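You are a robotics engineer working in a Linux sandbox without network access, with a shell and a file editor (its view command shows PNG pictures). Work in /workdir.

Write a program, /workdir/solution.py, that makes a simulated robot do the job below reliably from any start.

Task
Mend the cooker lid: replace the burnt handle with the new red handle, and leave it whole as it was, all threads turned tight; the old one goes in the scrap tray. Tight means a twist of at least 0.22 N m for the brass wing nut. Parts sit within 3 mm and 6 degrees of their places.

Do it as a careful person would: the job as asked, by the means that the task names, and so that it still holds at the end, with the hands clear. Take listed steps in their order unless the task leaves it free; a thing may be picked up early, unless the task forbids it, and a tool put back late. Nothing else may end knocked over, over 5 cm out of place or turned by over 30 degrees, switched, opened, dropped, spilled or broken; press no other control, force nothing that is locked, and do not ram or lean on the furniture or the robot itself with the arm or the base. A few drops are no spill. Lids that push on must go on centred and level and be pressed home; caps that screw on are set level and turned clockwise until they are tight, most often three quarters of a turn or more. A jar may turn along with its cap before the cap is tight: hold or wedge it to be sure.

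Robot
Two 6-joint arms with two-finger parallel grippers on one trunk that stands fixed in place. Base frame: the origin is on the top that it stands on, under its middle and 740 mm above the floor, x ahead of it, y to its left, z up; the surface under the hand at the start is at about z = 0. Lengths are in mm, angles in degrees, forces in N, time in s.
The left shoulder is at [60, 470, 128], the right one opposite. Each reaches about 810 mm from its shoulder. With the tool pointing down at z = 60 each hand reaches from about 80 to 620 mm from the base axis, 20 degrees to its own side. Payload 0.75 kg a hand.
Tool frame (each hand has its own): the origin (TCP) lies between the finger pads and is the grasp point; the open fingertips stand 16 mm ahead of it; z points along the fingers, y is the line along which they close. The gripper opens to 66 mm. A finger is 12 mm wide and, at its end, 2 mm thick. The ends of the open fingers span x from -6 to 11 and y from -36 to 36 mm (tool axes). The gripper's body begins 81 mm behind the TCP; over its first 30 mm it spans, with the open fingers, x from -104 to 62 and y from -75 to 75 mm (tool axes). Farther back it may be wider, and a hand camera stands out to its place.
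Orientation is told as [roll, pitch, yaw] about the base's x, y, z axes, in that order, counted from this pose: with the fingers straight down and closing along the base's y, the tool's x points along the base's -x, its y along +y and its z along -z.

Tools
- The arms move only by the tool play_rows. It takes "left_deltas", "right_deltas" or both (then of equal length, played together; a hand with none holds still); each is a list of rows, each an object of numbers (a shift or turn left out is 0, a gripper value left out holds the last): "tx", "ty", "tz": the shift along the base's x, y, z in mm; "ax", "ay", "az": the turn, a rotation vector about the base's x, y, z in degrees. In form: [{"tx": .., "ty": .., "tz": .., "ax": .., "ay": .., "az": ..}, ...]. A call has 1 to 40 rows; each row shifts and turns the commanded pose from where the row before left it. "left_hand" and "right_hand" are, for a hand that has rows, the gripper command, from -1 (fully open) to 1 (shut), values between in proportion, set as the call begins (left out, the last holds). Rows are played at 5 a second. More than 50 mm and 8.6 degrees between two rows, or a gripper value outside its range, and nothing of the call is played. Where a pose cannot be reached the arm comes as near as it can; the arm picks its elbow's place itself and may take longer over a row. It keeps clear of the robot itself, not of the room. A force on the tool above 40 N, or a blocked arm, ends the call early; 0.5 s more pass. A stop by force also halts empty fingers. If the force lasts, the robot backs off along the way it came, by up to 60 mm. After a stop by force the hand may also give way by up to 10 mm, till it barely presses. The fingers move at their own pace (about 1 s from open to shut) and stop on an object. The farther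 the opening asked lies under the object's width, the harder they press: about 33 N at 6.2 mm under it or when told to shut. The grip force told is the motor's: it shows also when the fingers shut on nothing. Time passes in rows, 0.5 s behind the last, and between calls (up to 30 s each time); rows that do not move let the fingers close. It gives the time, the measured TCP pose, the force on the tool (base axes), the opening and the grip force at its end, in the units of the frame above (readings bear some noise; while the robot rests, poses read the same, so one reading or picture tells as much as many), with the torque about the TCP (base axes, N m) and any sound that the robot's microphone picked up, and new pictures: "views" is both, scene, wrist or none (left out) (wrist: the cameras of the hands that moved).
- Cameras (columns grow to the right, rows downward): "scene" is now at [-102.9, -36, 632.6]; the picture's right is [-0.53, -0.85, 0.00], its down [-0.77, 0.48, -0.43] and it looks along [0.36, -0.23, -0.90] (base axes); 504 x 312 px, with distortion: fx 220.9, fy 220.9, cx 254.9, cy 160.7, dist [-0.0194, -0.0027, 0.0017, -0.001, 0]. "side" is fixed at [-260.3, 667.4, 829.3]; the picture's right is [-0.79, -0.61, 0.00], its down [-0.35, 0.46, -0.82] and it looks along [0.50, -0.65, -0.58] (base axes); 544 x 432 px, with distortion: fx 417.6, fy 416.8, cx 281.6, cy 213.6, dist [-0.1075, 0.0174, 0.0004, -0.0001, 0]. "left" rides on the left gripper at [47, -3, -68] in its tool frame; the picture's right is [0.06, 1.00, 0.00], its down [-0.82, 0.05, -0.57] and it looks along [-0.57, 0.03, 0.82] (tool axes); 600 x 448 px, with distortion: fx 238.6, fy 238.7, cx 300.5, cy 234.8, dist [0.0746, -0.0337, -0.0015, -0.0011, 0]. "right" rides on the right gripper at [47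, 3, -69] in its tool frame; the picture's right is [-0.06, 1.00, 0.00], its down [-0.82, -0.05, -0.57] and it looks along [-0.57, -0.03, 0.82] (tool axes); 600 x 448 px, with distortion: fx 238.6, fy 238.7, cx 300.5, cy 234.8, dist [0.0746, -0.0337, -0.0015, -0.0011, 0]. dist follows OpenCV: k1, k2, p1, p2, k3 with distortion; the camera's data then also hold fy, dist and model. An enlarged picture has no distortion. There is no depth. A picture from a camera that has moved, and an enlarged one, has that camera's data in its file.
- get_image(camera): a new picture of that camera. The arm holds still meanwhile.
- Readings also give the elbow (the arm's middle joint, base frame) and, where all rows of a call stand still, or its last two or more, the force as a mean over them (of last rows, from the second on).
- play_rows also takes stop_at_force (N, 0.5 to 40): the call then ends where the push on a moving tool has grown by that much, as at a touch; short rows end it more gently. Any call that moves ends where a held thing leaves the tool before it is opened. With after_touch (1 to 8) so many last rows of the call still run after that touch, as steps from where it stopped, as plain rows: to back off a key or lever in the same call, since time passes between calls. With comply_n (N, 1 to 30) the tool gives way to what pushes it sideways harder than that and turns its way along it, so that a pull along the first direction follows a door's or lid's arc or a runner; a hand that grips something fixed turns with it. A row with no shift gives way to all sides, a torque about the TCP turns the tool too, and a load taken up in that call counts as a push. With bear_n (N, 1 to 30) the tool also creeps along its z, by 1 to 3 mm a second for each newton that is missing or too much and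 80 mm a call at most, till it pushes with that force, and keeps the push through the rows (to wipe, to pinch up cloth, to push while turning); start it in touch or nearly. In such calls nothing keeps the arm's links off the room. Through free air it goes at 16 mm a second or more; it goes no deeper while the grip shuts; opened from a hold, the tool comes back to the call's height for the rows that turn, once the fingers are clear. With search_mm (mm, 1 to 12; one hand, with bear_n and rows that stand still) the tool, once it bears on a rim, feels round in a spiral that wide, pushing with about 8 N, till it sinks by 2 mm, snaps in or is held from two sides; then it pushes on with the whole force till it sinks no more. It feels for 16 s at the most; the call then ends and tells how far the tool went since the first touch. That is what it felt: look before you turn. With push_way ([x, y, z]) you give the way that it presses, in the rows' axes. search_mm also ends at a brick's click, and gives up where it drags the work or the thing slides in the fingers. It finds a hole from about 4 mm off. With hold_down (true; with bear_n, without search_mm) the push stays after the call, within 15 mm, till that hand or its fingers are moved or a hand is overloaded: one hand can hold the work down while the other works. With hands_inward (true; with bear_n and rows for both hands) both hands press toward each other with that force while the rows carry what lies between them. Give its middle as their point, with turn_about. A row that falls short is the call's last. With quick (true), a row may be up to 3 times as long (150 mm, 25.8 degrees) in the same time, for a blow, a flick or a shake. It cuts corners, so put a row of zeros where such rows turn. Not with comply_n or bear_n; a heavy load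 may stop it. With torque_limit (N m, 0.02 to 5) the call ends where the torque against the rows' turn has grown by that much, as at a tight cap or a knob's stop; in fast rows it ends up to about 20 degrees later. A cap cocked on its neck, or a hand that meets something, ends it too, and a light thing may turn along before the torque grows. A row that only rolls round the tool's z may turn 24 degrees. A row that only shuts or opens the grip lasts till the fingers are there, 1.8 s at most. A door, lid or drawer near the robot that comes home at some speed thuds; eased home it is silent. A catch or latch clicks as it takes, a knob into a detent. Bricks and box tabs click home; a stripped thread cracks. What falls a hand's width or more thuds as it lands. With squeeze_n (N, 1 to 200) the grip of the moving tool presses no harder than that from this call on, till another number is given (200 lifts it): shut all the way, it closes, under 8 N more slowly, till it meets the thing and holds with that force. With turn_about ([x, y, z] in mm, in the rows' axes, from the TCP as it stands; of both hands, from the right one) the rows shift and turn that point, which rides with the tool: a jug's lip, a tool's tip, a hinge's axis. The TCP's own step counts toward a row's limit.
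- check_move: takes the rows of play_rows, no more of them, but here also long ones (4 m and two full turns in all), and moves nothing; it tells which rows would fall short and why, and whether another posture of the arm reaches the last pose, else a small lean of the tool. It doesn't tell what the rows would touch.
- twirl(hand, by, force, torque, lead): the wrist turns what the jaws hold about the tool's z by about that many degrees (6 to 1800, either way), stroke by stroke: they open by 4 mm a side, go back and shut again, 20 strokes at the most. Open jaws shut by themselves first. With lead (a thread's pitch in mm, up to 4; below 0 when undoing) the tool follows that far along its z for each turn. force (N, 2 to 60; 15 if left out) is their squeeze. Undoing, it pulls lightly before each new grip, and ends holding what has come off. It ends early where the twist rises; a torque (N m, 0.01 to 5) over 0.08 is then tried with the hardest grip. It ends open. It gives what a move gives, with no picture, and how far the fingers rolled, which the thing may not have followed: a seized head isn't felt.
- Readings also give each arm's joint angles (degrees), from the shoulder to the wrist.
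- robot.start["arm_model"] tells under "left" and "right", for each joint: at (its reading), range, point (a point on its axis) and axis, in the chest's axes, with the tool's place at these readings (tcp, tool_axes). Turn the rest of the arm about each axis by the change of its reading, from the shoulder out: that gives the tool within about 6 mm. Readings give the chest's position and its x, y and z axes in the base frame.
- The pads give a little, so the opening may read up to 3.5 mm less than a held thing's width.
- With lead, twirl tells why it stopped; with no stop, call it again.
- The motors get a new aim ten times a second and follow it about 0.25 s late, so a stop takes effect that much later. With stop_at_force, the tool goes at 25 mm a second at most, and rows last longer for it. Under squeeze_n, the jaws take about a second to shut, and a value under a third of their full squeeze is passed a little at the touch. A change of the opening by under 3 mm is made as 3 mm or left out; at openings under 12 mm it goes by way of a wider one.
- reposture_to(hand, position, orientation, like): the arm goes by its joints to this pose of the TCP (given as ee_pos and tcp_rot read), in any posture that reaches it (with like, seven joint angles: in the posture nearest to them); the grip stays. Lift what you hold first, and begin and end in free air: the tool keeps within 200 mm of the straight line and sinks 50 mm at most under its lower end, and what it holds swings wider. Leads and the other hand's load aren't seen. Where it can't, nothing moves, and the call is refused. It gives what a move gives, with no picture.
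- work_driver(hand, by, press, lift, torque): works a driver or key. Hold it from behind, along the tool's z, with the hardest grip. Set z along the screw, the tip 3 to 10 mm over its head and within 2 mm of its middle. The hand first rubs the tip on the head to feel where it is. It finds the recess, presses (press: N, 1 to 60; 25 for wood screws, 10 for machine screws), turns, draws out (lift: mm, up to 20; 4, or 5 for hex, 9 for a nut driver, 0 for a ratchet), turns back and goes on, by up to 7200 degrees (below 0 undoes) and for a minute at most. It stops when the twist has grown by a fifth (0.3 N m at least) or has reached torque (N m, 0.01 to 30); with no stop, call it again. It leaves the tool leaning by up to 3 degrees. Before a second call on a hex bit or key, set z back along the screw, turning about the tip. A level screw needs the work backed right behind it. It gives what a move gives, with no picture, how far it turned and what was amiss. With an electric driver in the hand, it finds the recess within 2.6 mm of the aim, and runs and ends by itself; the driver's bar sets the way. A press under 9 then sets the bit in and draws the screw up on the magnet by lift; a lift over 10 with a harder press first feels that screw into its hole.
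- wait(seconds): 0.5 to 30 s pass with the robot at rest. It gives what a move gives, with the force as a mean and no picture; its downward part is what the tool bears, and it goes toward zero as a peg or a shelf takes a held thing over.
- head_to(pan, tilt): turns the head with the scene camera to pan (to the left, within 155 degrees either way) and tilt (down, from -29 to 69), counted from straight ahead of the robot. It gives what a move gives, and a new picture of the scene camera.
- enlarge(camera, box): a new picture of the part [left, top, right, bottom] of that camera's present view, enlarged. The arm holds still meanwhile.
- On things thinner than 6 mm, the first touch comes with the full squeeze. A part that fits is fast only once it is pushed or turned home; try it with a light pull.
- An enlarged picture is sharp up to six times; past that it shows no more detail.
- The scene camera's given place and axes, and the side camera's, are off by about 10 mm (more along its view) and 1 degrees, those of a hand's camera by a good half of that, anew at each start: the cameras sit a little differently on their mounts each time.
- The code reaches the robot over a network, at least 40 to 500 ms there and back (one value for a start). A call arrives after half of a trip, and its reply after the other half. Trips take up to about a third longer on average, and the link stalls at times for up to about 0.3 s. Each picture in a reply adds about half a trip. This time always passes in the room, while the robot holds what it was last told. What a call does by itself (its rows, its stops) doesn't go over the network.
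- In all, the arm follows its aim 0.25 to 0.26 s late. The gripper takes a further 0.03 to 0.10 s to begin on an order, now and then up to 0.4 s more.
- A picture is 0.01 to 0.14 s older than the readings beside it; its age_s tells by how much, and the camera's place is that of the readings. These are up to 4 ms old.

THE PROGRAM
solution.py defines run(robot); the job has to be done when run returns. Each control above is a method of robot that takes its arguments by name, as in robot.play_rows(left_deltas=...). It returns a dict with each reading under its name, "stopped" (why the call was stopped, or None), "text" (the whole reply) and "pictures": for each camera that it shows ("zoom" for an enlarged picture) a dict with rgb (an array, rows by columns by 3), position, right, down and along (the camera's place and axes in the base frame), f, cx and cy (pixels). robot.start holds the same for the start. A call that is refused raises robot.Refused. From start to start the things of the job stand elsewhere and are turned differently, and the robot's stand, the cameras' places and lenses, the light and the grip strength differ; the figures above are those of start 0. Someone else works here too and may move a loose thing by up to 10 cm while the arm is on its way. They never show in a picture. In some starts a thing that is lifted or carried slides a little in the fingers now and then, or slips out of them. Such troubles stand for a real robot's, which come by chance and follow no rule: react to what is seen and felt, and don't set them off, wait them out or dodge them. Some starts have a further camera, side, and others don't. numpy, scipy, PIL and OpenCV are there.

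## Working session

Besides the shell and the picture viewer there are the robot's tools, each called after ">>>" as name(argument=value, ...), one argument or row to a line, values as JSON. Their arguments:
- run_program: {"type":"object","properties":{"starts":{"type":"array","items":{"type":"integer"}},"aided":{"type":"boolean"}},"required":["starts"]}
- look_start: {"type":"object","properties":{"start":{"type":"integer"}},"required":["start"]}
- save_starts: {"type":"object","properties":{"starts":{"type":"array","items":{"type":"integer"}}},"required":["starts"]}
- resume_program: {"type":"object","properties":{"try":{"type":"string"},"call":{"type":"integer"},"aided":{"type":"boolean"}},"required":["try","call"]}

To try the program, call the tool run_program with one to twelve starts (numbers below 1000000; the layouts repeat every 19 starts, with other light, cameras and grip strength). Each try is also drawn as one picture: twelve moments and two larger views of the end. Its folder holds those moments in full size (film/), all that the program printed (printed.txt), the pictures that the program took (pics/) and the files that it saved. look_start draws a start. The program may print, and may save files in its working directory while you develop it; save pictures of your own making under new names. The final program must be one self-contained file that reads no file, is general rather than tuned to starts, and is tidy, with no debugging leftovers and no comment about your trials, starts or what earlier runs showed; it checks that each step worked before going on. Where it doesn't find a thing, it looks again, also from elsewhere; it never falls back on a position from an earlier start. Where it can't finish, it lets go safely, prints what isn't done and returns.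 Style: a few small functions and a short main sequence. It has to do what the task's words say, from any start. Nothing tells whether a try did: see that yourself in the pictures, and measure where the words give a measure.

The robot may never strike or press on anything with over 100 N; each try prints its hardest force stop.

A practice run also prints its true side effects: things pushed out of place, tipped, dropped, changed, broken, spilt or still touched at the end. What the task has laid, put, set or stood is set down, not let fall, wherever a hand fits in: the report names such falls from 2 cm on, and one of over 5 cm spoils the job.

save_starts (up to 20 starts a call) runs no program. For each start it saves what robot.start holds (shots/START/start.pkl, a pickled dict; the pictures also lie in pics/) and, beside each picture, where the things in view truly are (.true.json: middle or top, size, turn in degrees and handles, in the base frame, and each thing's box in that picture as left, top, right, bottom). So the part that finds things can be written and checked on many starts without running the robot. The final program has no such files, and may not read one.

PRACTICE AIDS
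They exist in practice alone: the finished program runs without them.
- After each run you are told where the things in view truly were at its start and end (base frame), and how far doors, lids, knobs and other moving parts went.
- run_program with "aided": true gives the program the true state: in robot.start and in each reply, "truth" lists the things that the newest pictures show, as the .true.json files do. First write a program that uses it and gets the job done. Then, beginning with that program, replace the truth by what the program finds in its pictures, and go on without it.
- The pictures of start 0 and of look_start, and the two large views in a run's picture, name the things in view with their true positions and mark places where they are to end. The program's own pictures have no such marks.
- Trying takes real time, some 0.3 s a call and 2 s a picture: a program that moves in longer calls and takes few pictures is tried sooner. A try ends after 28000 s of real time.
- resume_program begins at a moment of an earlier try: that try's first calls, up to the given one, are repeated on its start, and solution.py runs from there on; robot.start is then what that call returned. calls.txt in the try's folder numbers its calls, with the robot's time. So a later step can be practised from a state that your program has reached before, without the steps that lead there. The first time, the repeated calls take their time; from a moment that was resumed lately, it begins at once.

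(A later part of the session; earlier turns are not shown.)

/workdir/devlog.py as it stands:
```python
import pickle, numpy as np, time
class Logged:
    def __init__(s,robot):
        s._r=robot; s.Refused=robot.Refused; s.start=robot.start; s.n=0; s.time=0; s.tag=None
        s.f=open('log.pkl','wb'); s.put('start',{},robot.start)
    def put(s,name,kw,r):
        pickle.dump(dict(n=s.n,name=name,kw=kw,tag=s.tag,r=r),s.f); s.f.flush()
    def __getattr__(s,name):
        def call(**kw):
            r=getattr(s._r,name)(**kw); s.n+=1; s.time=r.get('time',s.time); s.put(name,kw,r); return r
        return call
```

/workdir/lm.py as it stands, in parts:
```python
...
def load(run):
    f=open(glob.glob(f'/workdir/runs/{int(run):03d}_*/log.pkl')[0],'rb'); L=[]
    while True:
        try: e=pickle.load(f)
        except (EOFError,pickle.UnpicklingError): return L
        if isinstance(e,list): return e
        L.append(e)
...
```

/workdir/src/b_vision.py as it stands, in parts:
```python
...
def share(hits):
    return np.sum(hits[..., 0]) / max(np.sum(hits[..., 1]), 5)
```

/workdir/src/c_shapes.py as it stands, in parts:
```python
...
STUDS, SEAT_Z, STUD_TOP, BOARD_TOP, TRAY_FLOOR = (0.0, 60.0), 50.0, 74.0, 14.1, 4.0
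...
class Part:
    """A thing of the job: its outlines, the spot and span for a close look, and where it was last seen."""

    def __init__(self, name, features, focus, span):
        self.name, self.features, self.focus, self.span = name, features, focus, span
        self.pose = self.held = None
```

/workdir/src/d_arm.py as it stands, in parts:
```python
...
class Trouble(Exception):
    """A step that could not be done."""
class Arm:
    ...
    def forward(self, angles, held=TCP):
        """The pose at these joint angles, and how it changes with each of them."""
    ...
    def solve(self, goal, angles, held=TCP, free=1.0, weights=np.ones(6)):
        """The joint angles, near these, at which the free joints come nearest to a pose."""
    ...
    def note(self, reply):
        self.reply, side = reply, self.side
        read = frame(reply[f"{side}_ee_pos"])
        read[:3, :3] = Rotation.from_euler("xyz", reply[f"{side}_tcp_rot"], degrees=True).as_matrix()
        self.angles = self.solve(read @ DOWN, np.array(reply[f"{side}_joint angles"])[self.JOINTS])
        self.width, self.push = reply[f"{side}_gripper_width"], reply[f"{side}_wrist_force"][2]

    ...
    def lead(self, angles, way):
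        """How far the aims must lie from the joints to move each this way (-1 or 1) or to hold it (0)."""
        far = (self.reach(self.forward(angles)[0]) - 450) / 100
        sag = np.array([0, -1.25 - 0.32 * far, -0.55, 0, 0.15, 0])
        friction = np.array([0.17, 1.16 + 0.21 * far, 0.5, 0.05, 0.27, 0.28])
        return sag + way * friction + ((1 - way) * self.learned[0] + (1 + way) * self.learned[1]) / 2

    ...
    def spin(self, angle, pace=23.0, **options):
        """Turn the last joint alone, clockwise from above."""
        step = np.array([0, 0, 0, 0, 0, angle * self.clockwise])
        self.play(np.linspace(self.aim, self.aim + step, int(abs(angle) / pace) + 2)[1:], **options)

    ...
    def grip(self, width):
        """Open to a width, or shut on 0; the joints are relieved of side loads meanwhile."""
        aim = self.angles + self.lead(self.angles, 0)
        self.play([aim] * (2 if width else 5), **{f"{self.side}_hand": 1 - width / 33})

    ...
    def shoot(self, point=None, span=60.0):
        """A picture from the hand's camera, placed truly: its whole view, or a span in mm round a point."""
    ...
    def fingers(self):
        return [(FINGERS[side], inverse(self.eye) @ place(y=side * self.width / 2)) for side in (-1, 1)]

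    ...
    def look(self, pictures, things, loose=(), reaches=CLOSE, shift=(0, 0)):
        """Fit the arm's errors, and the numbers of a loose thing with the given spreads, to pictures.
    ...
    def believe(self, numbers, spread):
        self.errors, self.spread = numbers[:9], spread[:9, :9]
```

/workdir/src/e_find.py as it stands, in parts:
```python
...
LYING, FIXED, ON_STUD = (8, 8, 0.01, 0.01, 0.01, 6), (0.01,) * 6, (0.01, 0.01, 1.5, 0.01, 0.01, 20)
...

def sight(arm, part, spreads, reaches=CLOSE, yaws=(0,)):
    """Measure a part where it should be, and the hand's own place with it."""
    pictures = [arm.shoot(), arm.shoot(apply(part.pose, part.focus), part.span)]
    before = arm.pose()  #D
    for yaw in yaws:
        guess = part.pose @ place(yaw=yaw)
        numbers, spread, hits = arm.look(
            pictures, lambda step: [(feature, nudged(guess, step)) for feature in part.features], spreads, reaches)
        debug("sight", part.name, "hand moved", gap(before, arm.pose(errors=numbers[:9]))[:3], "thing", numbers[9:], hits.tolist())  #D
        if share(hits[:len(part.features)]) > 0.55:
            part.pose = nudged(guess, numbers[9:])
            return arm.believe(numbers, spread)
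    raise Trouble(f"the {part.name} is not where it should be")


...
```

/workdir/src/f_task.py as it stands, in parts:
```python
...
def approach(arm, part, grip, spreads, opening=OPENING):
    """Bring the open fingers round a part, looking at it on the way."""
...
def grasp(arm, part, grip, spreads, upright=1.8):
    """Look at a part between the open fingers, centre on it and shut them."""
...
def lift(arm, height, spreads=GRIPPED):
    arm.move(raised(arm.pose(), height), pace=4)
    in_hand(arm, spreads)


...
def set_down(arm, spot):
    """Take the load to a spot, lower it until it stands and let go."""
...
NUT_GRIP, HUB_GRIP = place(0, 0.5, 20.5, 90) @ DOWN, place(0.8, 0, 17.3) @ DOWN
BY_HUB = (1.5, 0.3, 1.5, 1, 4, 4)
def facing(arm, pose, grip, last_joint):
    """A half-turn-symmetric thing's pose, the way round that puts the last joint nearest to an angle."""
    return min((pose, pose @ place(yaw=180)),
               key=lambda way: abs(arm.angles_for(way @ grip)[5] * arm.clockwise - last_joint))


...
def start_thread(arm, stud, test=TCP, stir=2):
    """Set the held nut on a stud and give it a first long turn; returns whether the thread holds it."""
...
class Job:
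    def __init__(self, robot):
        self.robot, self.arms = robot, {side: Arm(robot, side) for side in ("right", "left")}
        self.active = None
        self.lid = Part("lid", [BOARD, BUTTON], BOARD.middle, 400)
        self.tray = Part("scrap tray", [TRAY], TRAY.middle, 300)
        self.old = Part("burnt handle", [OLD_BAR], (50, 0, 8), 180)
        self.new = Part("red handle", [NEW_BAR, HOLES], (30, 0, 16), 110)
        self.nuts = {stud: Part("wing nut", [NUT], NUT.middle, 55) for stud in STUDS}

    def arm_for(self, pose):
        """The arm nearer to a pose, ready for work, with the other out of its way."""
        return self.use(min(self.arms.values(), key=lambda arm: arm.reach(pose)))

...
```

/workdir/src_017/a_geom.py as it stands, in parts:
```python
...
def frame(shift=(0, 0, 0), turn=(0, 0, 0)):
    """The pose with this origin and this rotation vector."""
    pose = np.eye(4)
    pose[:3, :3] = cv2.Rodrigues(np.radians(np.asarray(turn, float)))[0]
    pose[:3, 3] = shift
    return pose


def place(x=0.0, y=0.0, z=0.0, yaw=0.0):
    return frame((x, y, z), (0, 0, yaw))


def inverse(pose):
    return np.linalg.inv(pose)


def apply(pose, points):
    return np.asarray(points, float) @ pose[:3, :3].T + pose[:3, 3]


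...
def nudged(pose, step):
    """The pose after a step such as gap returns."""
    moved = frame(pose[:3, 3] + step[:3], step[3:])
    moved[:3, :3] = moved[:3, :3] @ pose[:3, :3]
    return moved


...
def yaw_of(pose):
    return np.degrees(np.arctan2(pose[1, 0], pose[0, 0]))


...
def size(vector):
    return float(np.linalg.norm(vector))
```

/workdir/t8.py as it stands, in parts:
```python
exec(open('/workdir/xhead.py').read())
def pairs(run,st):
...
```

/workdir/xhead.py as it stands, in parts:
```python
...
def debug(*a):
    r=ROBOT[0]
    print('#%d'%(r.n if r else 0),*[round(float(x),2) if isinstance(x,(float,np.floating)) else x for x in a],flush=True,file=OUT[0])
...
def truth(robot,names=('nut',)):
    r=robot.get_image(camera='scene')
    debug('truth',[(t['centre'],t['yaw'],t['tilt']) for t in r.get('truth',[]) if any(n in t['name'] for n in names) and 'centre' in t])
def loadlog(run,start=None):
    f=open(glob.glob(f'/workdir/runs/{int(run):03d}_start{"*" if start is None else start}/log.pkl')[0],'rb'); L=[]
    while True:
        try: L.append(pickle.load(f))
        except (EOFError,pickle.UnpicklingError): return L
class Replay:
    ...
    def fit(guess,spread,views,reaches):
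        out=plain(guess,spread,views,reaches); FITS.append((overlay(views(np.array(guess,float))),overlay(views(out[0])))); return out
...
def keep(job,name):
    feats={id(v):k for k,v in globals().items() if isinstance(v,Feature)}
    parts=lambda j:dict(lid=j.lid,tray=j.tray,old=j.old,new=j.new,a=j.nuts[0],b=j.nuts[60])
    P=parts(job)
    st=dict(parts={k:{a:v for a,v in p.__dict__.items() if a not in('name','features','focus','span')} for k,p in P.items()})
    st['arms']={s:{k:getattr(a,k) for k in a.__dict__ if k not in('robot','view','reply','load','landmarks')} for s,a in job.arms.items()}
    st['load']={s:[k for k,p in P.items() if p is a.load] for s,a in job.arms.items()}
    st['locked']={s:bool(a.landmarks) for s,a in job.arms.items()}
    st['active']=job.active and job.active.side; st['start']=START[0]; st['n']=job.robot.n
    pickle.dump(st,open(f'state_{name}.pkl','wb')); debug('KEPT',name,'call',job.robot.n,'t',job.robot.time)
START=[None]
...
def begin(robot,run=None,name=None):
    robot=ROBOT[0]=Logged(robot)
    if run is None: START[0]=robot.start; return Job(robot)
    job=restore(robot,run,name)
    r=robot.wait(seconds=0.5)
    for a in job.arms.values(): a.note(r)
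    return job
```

```bash
cd /workdir; python3 - <<'E'
p='src/c_shapes.py'; s=open(p).read()
s=s.replace('''    """A thing of the job: its outlines, the spot and span for a close look, and where it was last seen."""

    def __init__(self, name, features, focus, span):
        self.name, self.features, self.focus, self.span = name, features, focus, span
''','''    """A thing of the job: its outlines, the spot and span for a close look, and where it was last seen."""

    def __init__(self, name, features, focus, span, turns=(0,)):
        self.name, self.features, self.focus, self.span, self.turns = name, features, focus, span, turns
''')
open(p,'w').write(s)
p='src/e_find.py'; s=open(p).read()
a=s.index('def sight(')
s=s[:a]+'''def best_of(attempt, choices):
    """The first result with a good merit (its first item), or else the best."""
    results = []
    for choice in choices:
        results.append(attempt(choice))
        if results[-1][0] > 0.72:
            break
    return max(results, key=lambda result: result[0])


def sight(arm, part, spreads, reaches=CLOSE):
    """Measure a part where it should be, and the hand's own place with it."""
    pictures = [arm.shoot(), arm.shoot(apply(part.pose, part.focus), part.span)]

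    def attempt(yaw):
        guess = part.pose @ place(yaw=yaw)
        numbers, spread, hits = arm.look(
            pictures, lambda step: [(feature, nudged(guess, step)) for feature in part.features], spreads, reaches)
        debug("sight", part.name, yaw, "hand moved", gap(arm.pose(), arm.pose(errors=numbers[:9]))[:3], "thing", numbers[9:], hits.tolist())  #D
        return share(hits[:len(part.features)]), nudged(guess, numbers[9:]), (numbers, spread)

    merit, pose, errors = best_of(attempt, part.turns)
    if merit < 0.55:
        raise Trouble(f"the {part.name} is not where it should be")
    part.pose = pose
    arm.believe(*errors)


def in_hand(arm, spreads):
    """Measure how the hand holds its load."""
    part = arm.load
    pictures = [arm.shoot(), arm.shoot(apply(arm.pose(part.held), part.focus), part.span)]

    def attempt(yaw):
        def held(step):
            return nudged(TCP, step) @ part.held @ place(yaw=yaw)

        def views(step):
            return [(picture, feature, inverse(arm.eye) @ held(step), arm.fingers())
                    for picture in pictures for feature in part.features]

        step, _, hits = fit(np.zeros(6), np.diag(spreads) ** 2, views, NEAR)
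        debug("in hand", part.name, yaw, arm.width, step, hits.tolist())  #D
        return share(hits), held(step)

    merit, held = best_of(attempt, part.turns[:3])
    if merit < 0.5 or arm.width < 8:
        raise Trouble(f"the {part.name} is not in the hand as it should be")
    part.held = held


'''
open(p,'w').write(s)
p='src/f_task.py'; s=open(p).read()
s=s.replace('NUT.middle, 55)','NUT.middle, 55, (0, 22, -22, 45, -45, 68, -68, 90))')
open(p,'w').write(s)
p='xhead.py'; s=open(p).read()
s=s.replace("('name','features','focus','span')","('name','features','focus','span','turns')")
open(p,'w').write(s)
E
cat > solution.py <<'E'
exec(open('/workdir/xhead.py').read())
def run(robot):
    job=begin(robot,'025_start17','H'); robot=job.robot
    nut=job.nuts[0]; stud=job.lid.pose
    arm=job.arm_for(stud); corner=place(*nut.pose[:2,3],BOARD_TOP,yaw_of(nut.pose))
    def pick():
        nut.pose=facing(arm,place(*nut.pose[:2,3],BOARD_TOP,yaw_of(nut.pose)),HUB_GRIP,0)
        approach(arm,nut,HUB_GRIP,LYING,25); grasp(arm,nut,HUB_GRIP,LYING,0.6); lift(arm,20,BY_HUB)
    pick()
    for test,stir in [(TCP,0),(TCP,0),(place(0.7,0),0),(place(0,0.7),0),(place(-1.2,0),0),(place(0,-1.2),0),(place(1.7,0),2),(place(0,1.7),2),(frame(turn=(4,0,0)),0),(frame(turn=(0,7,0)),0)]:
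        debug('=== test',gap(TCP,test),stir)
        t=start_thread(arm,stud,test,stir); debug('RESULT',t,[l for l in arm.reply['text'].split('\n') if 'sound' in l or 'heard' in l]); truth(robot)
        if t:
            arm.grip(0); arm.spin(-330)
        lift(arm,20,BY_HUB)
        slid=gap(inverse(HUB_GRIP),nut.held)
        if size(slid[3:5])>4 or size(slid[:2])>3:
            debug('regrip',slid); set_down(arm,facing(arm,corner,HUB_GRIP,0)); pick()
    print(arm.reply['text'])
E
```

```text
(no output)
```

>>> resume_program(
  try="025_start17",
  call=424,
  aided=true,
)

```text
start 17: the program ran to its end; ended at 1358 s after 400 calls; force stops 1, the hardest at 40 N; side effects: pc nut0 is still touched; picture: runs/026_start17/film.png
truly, at the start (base frame, mm): red handle middle [229.0, -234.0, 8.0], turned 54.0 degrees; brass wing nut middle [300.0, 75.0, 76.0], turned -90.0 degrees; brass wing nut middle [300.0, 15.0, 76.0], turned -90.0 degrees; burnt handle middle [300.0, -2.0, 58.0], turned -90.0 degrees; scrap top [449.0, -236.0, 4.0], turned -103.0 degrees; scrap tray middle [449.0, -236.0, 15.0], turned -103.0 degrees; leaflet middle [556.0, 139.0, 133.0], turned -94.0 degrees
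truly, at the end (base frame, mm): red handle middle [300.0, -1.0, 58.0], turned -90.0 degrees; brass wing nut middle [379.0, 234.0, 44.0], turned 147.0 degrees; brass wing nut middle [221.0, 220.0, 24.0], turned 36.0 degrees; burnt handle middle [450.0, -236.0, 12.0], turned -103.0 degrees; scrap top [449.0, -236.0, 4.0], turned -103.0 degrees; leaflet middle [556.0, 139.0, 133.0], turned -94.0 degrees; scrap tray middle [449.0, -236.0, 15.0], turned -103.0 degrees
time: 1356.5
left_ee_pos: [380.3, 233.2, 51.2]
left_tcp_rot: [0.7, -0.6, -31.2]
left_wrist_force: [-0.2, 0.8, -2.2]
left_mean force: [-0.14, 0.62, -2.7]
left_torque: [-0.05, -0.09, -0.03]
left_gripper_width: 12.8
left_grasp_force: 32.8
left_joint angles: [36.8, 15.4, 0.0, 104.7, -0.8, 59.4, 6.0]
left_elbow: [169.9, 388.0, 401.0]
right_ee_pos: [299.3, -520.2, 226.7]
right_tcp_rot: [0.2, 0.7, 0.0]
right_wrist_force: [-0.2, -0.6, -0.5]
right_mean force: [0.27, 0.27, -0.15]
right_torque: [0.02, 0.02, -0.01]
right_gripper_width: 46.2
right_grasp_force: 0.1
right_joint angles: [-11.8, -21.2, 0.0, 111.7, 0.0, 90.2, -11.9]
right_elbow: [7.9, -458.9, 429.0]
chest position: [-0.0, 0.0, 127.9]
chest axes: [[1.0, 0.0, 0.0], [0.0, 1.0, 0.0], [0.0, 0.0, 1.0]]
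head pan, tilt: [-10.0, 59.9]
stops so far: 1, the hardest at 40 N
```

```bash
cd /workdir; grep -vE "settled|sight|in hand|RESULT" runs/026_start17/dbg.txt | cut -c1-110 | sed 's/, \[0, 0\]//g; s/, (\[221.*//' | head -90
```

```text
#441 gripped wing nut 14.1 width 12.8 [-0.9   0.72  0.01  0.42  0.29 -0.06]
#445 === test [0. 0. 0. 0. 0. 0.] 0
#451 slid [-0.14 -0.11 -0.5   0.51  0.35  0.09]
#454 bearings: hand moved [ 0.38 -0.94  0.96 -0.23 -0.25  0.37] [[33, 37], [14, 14], [
#467 on stud [ 0.34 -0.1   0.23  0.18  0.51  0.13] [-3.0, 4.2, 1.9]
#467 stirred [ 0.34 -0.1   0.23  0.18  0.51  0.13] [-3.0, 4.2, 1.9]
#469 turned 319.32 [ 0.78 -0.32 -0.77  0.33  0.52 41.33] [-1.8, 1.2, 4.8] [0.18, 0.02, 0.05]
#470 pulled [-0.1 -0.1 -0.  -0.  -0.  -0.1] [3.8, -8.0, -11.7]
#471 truth [([300.0, 75.0, 81.0], -17.0, 0)
#478 === test [0. 0. 0. 0. 0. 0.] 0
#484 slid [ -0.97   0.15  -0.13   0.38  -0.03 -21.84]
#487 bearings: hand moved [-0.04  0.06  0.3  -0.03 -0.01  0.03] [[32, 36], [11
#495 on stud [-0.03 -0.41 -0.04  0.09  0.28 -0.09] [-0.2, 1.3, 3.0]
#495 stirred [-0.03 -0.41 -0.04  0.09  0.28 -0.09] [-0.2, 1.3, 3.0]
#497 turned 319.7 [ 0.18 -0.34 -1.04  0.6   0.22 40.8 ] [-2.5, 2.7, 2.2] [0.08, 0.0, 0.02]
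#498 pulled [-0.1 -0.   0.1 -0.  -0.  -0.1] [4.1, -9.1, -13.0]
#499 truth [([300.0, 75.0, 81.0], -17.0, 0)
#506 === test [0.7 0.  0.  0.  0.  0. ] 0
#512 slid [ -1.2    0.2   -0.31   0.09   0.39 -21.54]
#515 bearings: hand moved [ 0.05  0.11  0.09 -0.06 -0.06 -0.07] [[32, 36], [11
#522 on stud [ 0.14 -0.81  1.45  0.33  0.29 -0.05] [-1.5, 2.6, 5.0]
#522 stirred [ 0.14 -0.81  1.45  0.33  0.29 -0.05] [-1.5, 2.6, 5.0]
#524 turned 319.95 [ 1.06 -0.37 -0.86  0.72  0.07 40.65] [-2.6, 4.9, 2.0] [0.0, -0.09, 0.01]
#525 pulled [-0.1   0.   -0.    0.08 -0.06 -0.4 ] [4.3, -4.9, -5.6]
#526 truth [([300.0, 75.0, 81.0], -20.0, 0)
#533 === test [0.  0.7 0.  0.  0.  0. ] 0
#539 slid [ -2.18   0.27  -0.74  -0.49   0.26 -19.6 ]
#542 bearings: hand moved [ 0.05  0.1  -0.17 -0.02  0.    0.06] [[31, 35], [11
#550 on stud [-0.4  -0.72  1.39  0.09 -0.16 -0.14] [-0.2, -0.4, 1.2]
#550 stirred [-0.4  -0.72  1.39  0.09 -0.16 -0.14] [-0.2, -0.4, 1.2]
#552 turned 320.04 [-0.41 -0.51 -0.8   0.58 -0.12 40.36] [-0.4, 0.4, 0.9] [0.08, -0.05, 0.05]
#553 pulled [-0.1  -0.1  -0.    0.08 -0.06 -0.2 ] [3.3, -4.8, -14.4]
#554 truth [([300.0, 75.0, 81.0], -20.0, 0)
#561 === test [-1.2  0.   0.   0.   0.   0. ] 0
#567 slid [ -2.38   0.29  -1.08  -0.59   0.05 -19.49]
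#570 bearings: hand moved [ 0.   -0.24  0.09 -0.01  0.   -0.03] [[31, 34], [10
#584 on stud [-0.17 -0.88  0.76  0.8   1.31 -0.1 ] [-4.3, 5.4, 1.7]
#584 stirred [-0.17 -0.88  0.76  0.8   1.31 -0.1 ] [-4.3, 5.4, 1.7]
#586 turned 319.46 [-0.69 -1.01 -0.42  1.6   1.13 40.38] [-2.9, 3.1, 1.7] [0.19, -0.07, 0.05]
#587 pulled [-0.  -0.1 -0.  -0.  -0.  -0.1] [1.5, -2.9, -11.9]
#588 truth [([300.0, 75.0, 81.0], -19.0, 0)
#595 === test [ 0.  -1.2  0.   0.   0.   0. ] 0
#601 slid [ -1.63   0.35  -1.33  -0.83   0.54 -20.97]
#604 bearings: hand moved [-0.07  0.13  0.14  0.02  0.03  0.04] [[30, 35], [11
#611 on stud [ 1.61  0.95  1.84  0.28  1.02 -0.24] [-4.0, 6.2, 4.4]
#611 stirred [ 1.61  0.95  1.84  0.28  1.02 -0.24] [-4.0, 6.2, 4.4]
#613 turned 318.9 [-0.48 -2.18  1.15  0.56  0.97 41.36] [-1.5, 0.7, 8.0] [0.11, 0.06, 0.02]
#614 pulled [-0.51  0.5   5.41 -0.34 -0.12 -0.2 ] [0.3, -0.3, -3.4]
#615 truth [([295.0, 77.0, 90.0], -29.0, 1)
#619 regrip [ -5.69   0.01  -2.37  -0.72   0.45 -10.29]
#627 bearings: hand moved [-0.4   2.4  -1.18  0.19  0.23 -0.07] [[14, 14], [0,
#640 set down wing nut [383.   222.29  14.34] -33.71 0.4
#654 gripped wing nut 14.1 width 12.8 [-1.67  0.94 -0.33  0.06  0.36  0.19]
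#658 === test [1.7 0.  0.  0.  0.  0. ] 2
#664 slid [-0.14 -0.13 -0.62  0.4   0.38  0.26]
#667 bearings: hand moved [-0.37 -0.43  1.57  0.   -0.12  0.11] [[33, 37], [14, 14], [
#681 on stud [0.4  0.22 0.44 0.15 0.29 0.16] [-3.4, 5.0, 5.5]
#682 stirred [ 0.35 -0.13  0.34  0.33  0.42 -0.54] [-0.7, 2.7, 9.8]
#684 turned 318.97 [ 1.9   0.8  -0.97  0.52  0.32 41.66] [-1.2, 1.6, 6.1] [0.14, 0.08, 0.05]
#685 pulled [-0.1  -0.1   0.1   0.08 -0.06 -0.  ] [4.9, -8.0, -8.9]
#686 truth [([300.0, 75.0, 81.0], -19.0, 0)
#693 === test [0.  1.7 0.  0.  0.  0. ] 2
#699 slid [ -2.53   0.21  -0.63  -0.05  -0.38 -19.57]
#702 bearings: hand moved [ 0.18 -0.19  0.02 -0.03 -0.02  0.02] [[30, 35], [11
#714 stopped stopped in row 1 (left hand): the force on the tool passed its limit at 40 N (the readings are fr
#714 on stud [-1.77 -0.35 -0.12  0.3   0.41 -0.56] [0.7, -1.2, 0.6]
#715 stirred [-2.01 -0.26 -0.02  0.28  0.51 -0.26] [-1.2, 1.7, 0.1]
#717 turned 319.74 [-1.75 -0.11 -0.81  0.33  0.34 40.74] [1.1, -1.9, -0.9] [0.21, 0.05, 0.03]
#718 pulled [ 0.   -0.    0.11 -0.1   0.2   0.  ] [3.8, -6.3, -9.5]
#719 truth [([300.0, 75.0, 81.0], -19.0, 0)
#726 === test [0. 0. 0. 4. 0. 0.] 0
#733 slid [ -1.21   0.22   1.22   0.3   -0.95 -21.51]
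#736 bearings: hand moved [ 0.12  0.03  0.02 -0.01 -0.02  0.  ] [[32, 37], [10
#751 on stud [ 0.26 -0.04  1.42  0.4   0.24 -0.32] [-1.5, 4.4, 3.7]
#751 stirred [ 0.26 -0.04  1.42  0.4   0.24 -0.32] [-1.5, 4.4, 3.7]
#753 turned 319.51 [ 0.45  0.08 -0.81 -2.13  0.06 40.76] [-2.1, 5.4, 2.8] [-0.15, 0.12, 0.03]
#754 pulled [ 0.  -0.   0.1 -0.  -0.  -0.4] [5.3, -10.2, -8.6]
#755 truth [([300.0, 75.0, 81.0], -21.0, 0)
#762 === test [0. 0. 0. 0. 7. 0.] 0
#768 slid [ -0.84   0.41   0.57  -2.26   2.97 -21.09]
#771 bearings: hand moved [-0.28 -0.43  0.17  0.02 -0.   -0.05] [[30, 35], [10
#781 on stud [-0.41 -0.35 -0.08  1.01 -0.23 -0.22] [-2.5, 1.9, 2.5]
#781 stirred [-0.41 -0.35 -0.08  1.01 -0.23 -0.22] [-2.5, 1.9, 2.5]
#783 turned 320.18 [-0.14 -0.12 -1.81  1.2  -5.54 40.34] [-3.4, 5.6, 0.1] [-0.36, -0.17, 0.03]
#784 pulled [-0.1   0.   -0.    0.06  0.08 -0.3 ] [6.3, -8.0, -12.6]
#785 truth [([300.0, 75.0, 81.0], -23.0, 0)
#792 regrip [ -1.28   0.35  -0.47  -2.92   6.75 -20.29]
#800 bearings: hand moved [-0.9   0.03 -0.98  0.03  0.16  0.2 ] [[11, 17], [3, 3], [0,
#806 set down wing nut [382.41 222.29  14.41] -32.27 0.83
#820 gripped wing nut 14.1 width 12.8 [ 0.26 -0.57 -0.32  0.04 -0.69  0.07]
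```

```bash
cd /workdir; cat > t9.py <<'E'
import sys
exec(open('/workdir/xhead.py').read())
# t9.py RUN START side a b
run,st,side,a,b=sys.argv[1:6]
L=loadlog(run,st); S=pickle.load(open(sorted(glob.glob(f'/workdir/runs/*_start{st}/state_A.pkl'))[-1],'rb'))['start']
class R: start=S
arm=Arm(R,side); cmd=None
for e in L:
    r=e['r']; rows=e['kw'].get(side+'_deltas',[])
    if e['name']=='reposture_to' and e['kw']['hand']==side:
        cmd=frame(e['kw']['position']); cmd[:3,:3]=Rotation.from_euler('xyz',e['kw']['orientation'],degrees=True).as_matrix(); cmd=cmd@DOWN
    for w in rows:
        if cmd is not None: cmd=nudged(cmd,np.array([w[k] for k in('tx','ty','tz','ax','ay','az')]))
    if 'left_ee_pos' in r and cmd is not None:
        old=arm.angles.copy(); arm.note(r); aim=arm.solve(cmd,arm.angles)
        if int(a)<=e['n']<=int(b): print(e['n'],len(rows),'moved',(arm.angles-old)[:5],'lead',(aim-arm.angles)[:5],r[side+'_ee_pos'],r[side+'_wrist_force'])
print(arm.angles,arm.lead(arm.angles,-1),arm.lead(arm.angles,1))
E
python3 t9.py 26 17 left 452 467;python3 t9.py 26 17 left 700 714
```

```text
[ 36.84  15.38 104.72  -0.87  59.42   6.04] [-0.17 -2.14 -1.05 -0.05 -0.12 -0.28] [ 0.17 -0.03 -0.05  0.05  0.42  0.28]
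[ 36.84  15.38 104.72  -0.87  59.42   6.04] [-0.17 -2.14 -1.05 -0.05 -0.12 -0.28] [ 0.17 -0.03 -0.05  0.05  0.42  0.28]
```

```bash
cd /workdir; python3 - <<'E'
p='t9.py'; s=open(p).read()
s=s.replace("arm=Arm(R,side); cmd=None","arm=Arm(R,side); cmd=None\nif len(sys.argv)>6: cmd=arm.forward(pickle.load(open(sys.argv[6],'rb'))['arms'][side]['aim'])[0]")
open(p,'w').write(s)
E
python3 t9.py 26 17 left 452 467 runs/025_start17/state_H.pkl;python3 t9.py 26 17 left 700 713 runs/025_start17/state_H.pkl
```

```text
452 0 moved [ 0.05 -0.04  0.18  0.   -0.14] lead [ 0.02 -0.15  0.1   0.   -0.37] [293.5, 74.1, 113.7] [0.7, -0.1, 1.6]
455 3 moved [-0.71  1.04  2.02 -0.3  -3.17] lead [-0.2  -0.22  0.19  0.09 -0.48] [299.7, 76.8, 95.1] [0.7, -0.8, 0.6]
456 1 moved [ 0.01  0.14  0.11 -0.08 -0.92] lead [-0.04 -0.15 -0.51  0.11  0.12] [301.2, 74.7, 93.4] [-0.4, -0.4, 0.5]
457 1 moved [ 0.01 -0.01  0.04  0.15  0.45] lead [-0.04 -1.35 -0.43  0.04  0.4 ] [299.8, 75.9, 93.3] [0.7, -0.9, -0.2]
458 1 moved [-0.02  0.4  -0.09 -0.05  0.1 ] lead [-0.01 -0.32 -0.31  0.06 -0.27] [300.0, 76.2, 90.5] [-2.0, 1.8, 0.6]
459 1 moved [-0.   -0.    0.04 -0.06 -0.17] lead [-0.03 -1.41 -0.44  0.16 -0.15] [300.4, 76.0, 90.3] [-1.2, 0.0, -0.5]
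460 1 moved [-0.03  0.01 -0.03  0.1   0.06] lead [-0.   -1.42 -0.36  0.16  0.05] [300.3, 76.0, 90.4] [-1.5, 2.9, -1.3]
461 1 moved [-0.   -0.01 -0.01  0.    0.02] lead [-0.03 -1.41 -0.39  0.24  0.07] [300.3, 76.0, 90.5] [-0.4, -0.3, -0.5]
462 1 moved [-0. -0.  0.  0. -0.] lead [-0.03 -1.41 -0.4   0.3   0.09] [300.3, 76.0, 90.5] [0.7, -0.2, -0.6]
463 1 moved [ 0.   -0.01 -0.01  0.    0.02] lead [-0.03 -1.41 -0.39  0.37  0.07] [300.3, 76.0, 90.6] [-0.4, 0.1, -0.8]
464 1 moved [ 0. -0.  0. -0. -0.] lead [-0.03 -1.41 -0.4   0.43  0.09] [300.3, 76.0, 90.6] [-0.7, 3.2, -1.1]
465 1 moved [-0.02 -0.02 -0.04  0.23  0.03] lead [-0.02 -1.4  -0.36  0.27  0.06] [299.8, 75.6, 90.9] [-0.1, -0.7, -0.8]
466 1 moved [-0.11 -0.    0.04 -0.   -0.04] lead [ 0.07 -1.41 -0.44 -0.05  0.15] [300.5, 76.1, 90.7] [0.3, -1.8, -0.1]
467 1 moved [-0.06  0.23  0.03  0.2  -0.19] lead [ 0.02 -0.04 -0.43  0.25 -0.11] [300.5, 75.7, 88.7] [-3.0, 4.2, 1.9]
[ 36.84  15.38 104.72  -0.87  59.42   6.04] [-0.17 -2.14 -1.05 -0.05 -0.12 -0.28] [ 0.17 -0.03 -0.05  0.05  0.42  0.28]
700 0 moved [ 0.    0.01  0.56  0.08 -0.5 ] lead [ 0.18 -0.57 -0.39 -0.16  0.32] [296.6, 72.1, 108.7] [0.1, -1.5, 1.5]
703 4 moved [-0.52  0.71  1.61 -0.34 -2.71] lead [-0.08 -0.2  -0.48 -0.24  0.47] [301.8, 73.7, 94.8] [0.7, -2.3, 1.9]
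704 1 moved [-0.02  0.4   0.01 -0.05  0.  ] lead [ 0.1  -0.45 -0.92 -0.25  0.1 ] [301.9, 74.1, 91.5] [-1.7, 3.8, 0.5]
705 1 moved [-0.01 -0.2  -0.07  0.02 -0.36] lead [ 0.09 -2.23 -0.84  0.04  0.32] [302.8, 72.6, 93.5] [2.0, -2.4, -1.3]
706 1 moved [-0.01 -0.02 -0.03 -0.04  0.14] lead [ 0.1  -1.29 -0.88  0.09  0.85] [302.8, 73.0, 93.8] [0.8, -0.7, -0.3]
707 1 moved [ 0.04 -0.04 -0.    0.15  0.52] lead [ 0.05 -1.27 -0.91  0.26  0.46] [301.2, 74.1, 94.1] [-0.3, 1.2, -1.9]
708 1 moved [ 0.01  0.02  0.   -0.32 -0.35] lead [ 0.08 -1.33 -0.91 -0.1   0.27] [302.7, 73.6, 93.9] [0.1, -0.1, -1.3]
709 1 moved [-0.    0.05  0.    0.5  -0.19] lead [ 0.09 -0.07 -0.92 -0.08  0.38] [301.6, 72.2, 93.5] [0.2, 0.6, 1.4]
710 1 moved [-0.03  0.29 -0.03 -0.34  0.05] lead [ 0.12 -0.14 -0.89 -0.17  0.61] [302.7, 73.1, 91.3] [-1.3, 1.4, -0.2]
711 1 moved [-0.02 -0.02  0.05  0.   -0.03] lead [ 0.11 -1.17 -0.96  0.07  0.73] [302.8, 73.3, 91.2] [-1.5, 1.3, -1.7]
712 1 moved [ 0.02 -0.04  0.03 -0.1  -0.02] lead [ 0.06 -1.15 -0.94  0.25  0.78] [302.9, 73.4, 91.4] [0.5, -0.1, -0.4]
713 1 moved [ 0.07  0.06 -0.09 -0.04  0.13] lead [ 0.02 -1.24 -0.82  0.37  0.68] [302.5, 73.2, 91.4] [1.4, -2.0, -0.2]
[ 36.84  15.38 104.72  -0.87  59.42   6.04] [-0.17 -2.14 -1.05 -0.05 -0.12 -0.28] [ 0.17 -0.03 -0.05  0.05  0.42  0.28]
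```

```bash
cd /workdir; ls; ls src; wc -l src/*; cat xhead.py
```

```text
__pycache__
ba0.py
ba1.pkl
ba1.py
dev.py
devlog.py
f1.py
g_f.py
g_h.py
g_l.pkl
g_l.py
geo.py
k1.py
k2.py
k3.py
k4.py
k5.py
k6.py
k7.py
k8.py
kin.py
lay.py
lm.py
mont.py
pics
runs
shots
solution.py
src
src_017
src_old
start0
state_hover.pkl
state_hub.pkl
state_off.pkl
state_s0.pkl
state_s1.pkl
state_s10.pkl
state_s11.pkl
state_s2.pkl
state_s3.pkl
state_s4.pkl
state_s5.pkl
state_s6.pkl
state_s7.pkl
state_s8.pkl
state_s9.pkl
state_tips.pkl
summ.py
t2.py
t3.py
t4.py
t5.py
t6.py
t7.py
t8.py
t9.py
t_find.py
v.py
vis.py
xhead.py
a_geom.py
b_vision.py
c_shapes.py
d_arm.py
e_find.py
f_task.py
   64 src/a_geom.py
  159 src/b_vision.py
   54 src/c_shapes.py
  241 src/d_arm.py
  162 src/e_find.py
  261 src/f_task.py
  941 total
import sys,glob,pickle,os,time; sys.path.insert(0,'/workdir')
import numpy as np
np.set_printoptions(precision=2,suppress=True,linewidth=200)
ROBOT=[None]; OUT=[open('dbg.txt','w') if '/runs/' in os.getcwd() else sys.stdout]
def debug(*a):
    r=ROBOT[0]
    print('#%d'%(r.n if r else 0),*[round(float(x),2) if isinstance(x,(float,np.floating)) else x for x in a],flush=True,file=OUT[0])
for f in sorted(glob.glob('/workdir/src/[a-z]_*.py')): exec(compile(open(f).read(),f,'exec'),globals())
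from devlog import Logged
def tool(point,yaw): return place(*point,yaw)@DOWN
def truth(robot,names=('nut',)):
    r=robot.get_image(camera='scene')
    debug('truth',[(t['centre'],t['yaw'],t['tilt']) for t in r.get('truth',[]) if any(n in t['name'] for n in names) and 'centre' in t])
def loadlog(run,start=None):
    f=open(glob.glob(f'/workdir/runs/{int(run):03d}_start{"*" if start is None else start}/log.pkl')[0],'rb'); L=[]
    while True:
        try: L.append(pickle.load(f))
        except (EOFError,pickle.UnpicklingError): return L
class Replay:
    Refused=RuntimeError
    def __init__(s,L,n=0): s.L=L; s.start=L[0]['r']; s.n=n
    def __getattr__(s,name):
        def call(**kw):
            s.n+=1; e=s.L[s.n]; assert e['name']==name,(s.n,name,e['name']); return e['r']
        return call
def overlay(views,reach=1.5,gamma=0.7):
    ims={}
    for v in views:
        p=v[0]; im=ims.setdefault(id(p),np.ascontiguousarray((255*(p.rgb/255)**gamma).astype(np.uint8)))
        pts,px,nm,good=match(*v,reach); at=p.pixels(apply(v[2],pts)) if len(pts) else []
        for x,y,g in zip(at,px,good): cv2.circle(im,(int(round(x[0])),int(round(x[1]))),1,(0,255,0) if g and size(x-y)<1.5 else (255,0,255),-1)
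    return list(ims.values())
FITS=[]
def spy():
    global fit
    plain=fit
    def fit(guess,spread,views,reaches):
        out=plain(guess,spread,views,reaches); FITS.append((overlay(views(np.array(guess,float))),overlay(views(out[0])))); return out
from lm import montage
def keep(job,name):
    feats={id(v):k for k,v in globals().items() if isinstance(v,Feature)}
    parts=lambda j:dict(lid=j.lid,tray=j.tray,old=j.old,new=j.new,a=j.nuts[0],b=j.nuts[60])
    P=parts(job)
    st=dict(parts={k:{a:v for a,v in p.__dict__.items() if a not in('name','features','focus','span','turns')} for k,p in P.items()})
    st['arms']={s:{k:getattr(a,k) for k in a.__dict__ if k not in('robot','view','reply','load','landmarks')} for s,a in job.arms.items()}
    st['load']={s:[k for k,p in P.items() if p is a.load] for s,a in job.arms.items()}
    st['locked']={s:bool(a.landmarks) for s,a in job.arms.items()}
    st['active']=job.active and job.active.side; st['start']=START[0]; st['n']=job.robot.n
    pickle.dump(st,open(f'state_{name}.pkl','wb')); debug('KEPT',name,'call',job.robot.n,'t',job.robot.time)
START=[None]
def restore(robot,run,name):
    st=pickle.load(open(f'/workdir/runs/{run}/state_{name}.pkl','rb'))
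    robot.start=START[0]=st['start']; job=Job(robot); robot.n=st['n']
    P=dict(lid=job.lid,tray=job.tray,old=job.old,new=job.new,a=job.nuts[0],b=job.nuts[60])
    for k,d in st['parts'].items(): P[k].__dict__.update(d)
    for s,a in job.arms.items():
        a.__dict__.update(st['arms'][s]); a.load=P[st['load'][s][0]] if st['load'][s] else None
        if st['locked'][s]: a.landmarks=[(f,job.lid.pose) for f in job.lid.features+SCREWS]
    job.active=st['active'] and job.arms[st['active']]
    return job
def begin(robot,run=None,name=None):
    robot=ROBOT[0]=Logged(robot)
    if run is None: START[0]=robot.start; return Job(robot)
    job=restore(robot,run,name)
    r=robot.wait(seconds=0.5)
    for a in job.arms.values(): a.note(r)
    return job
```

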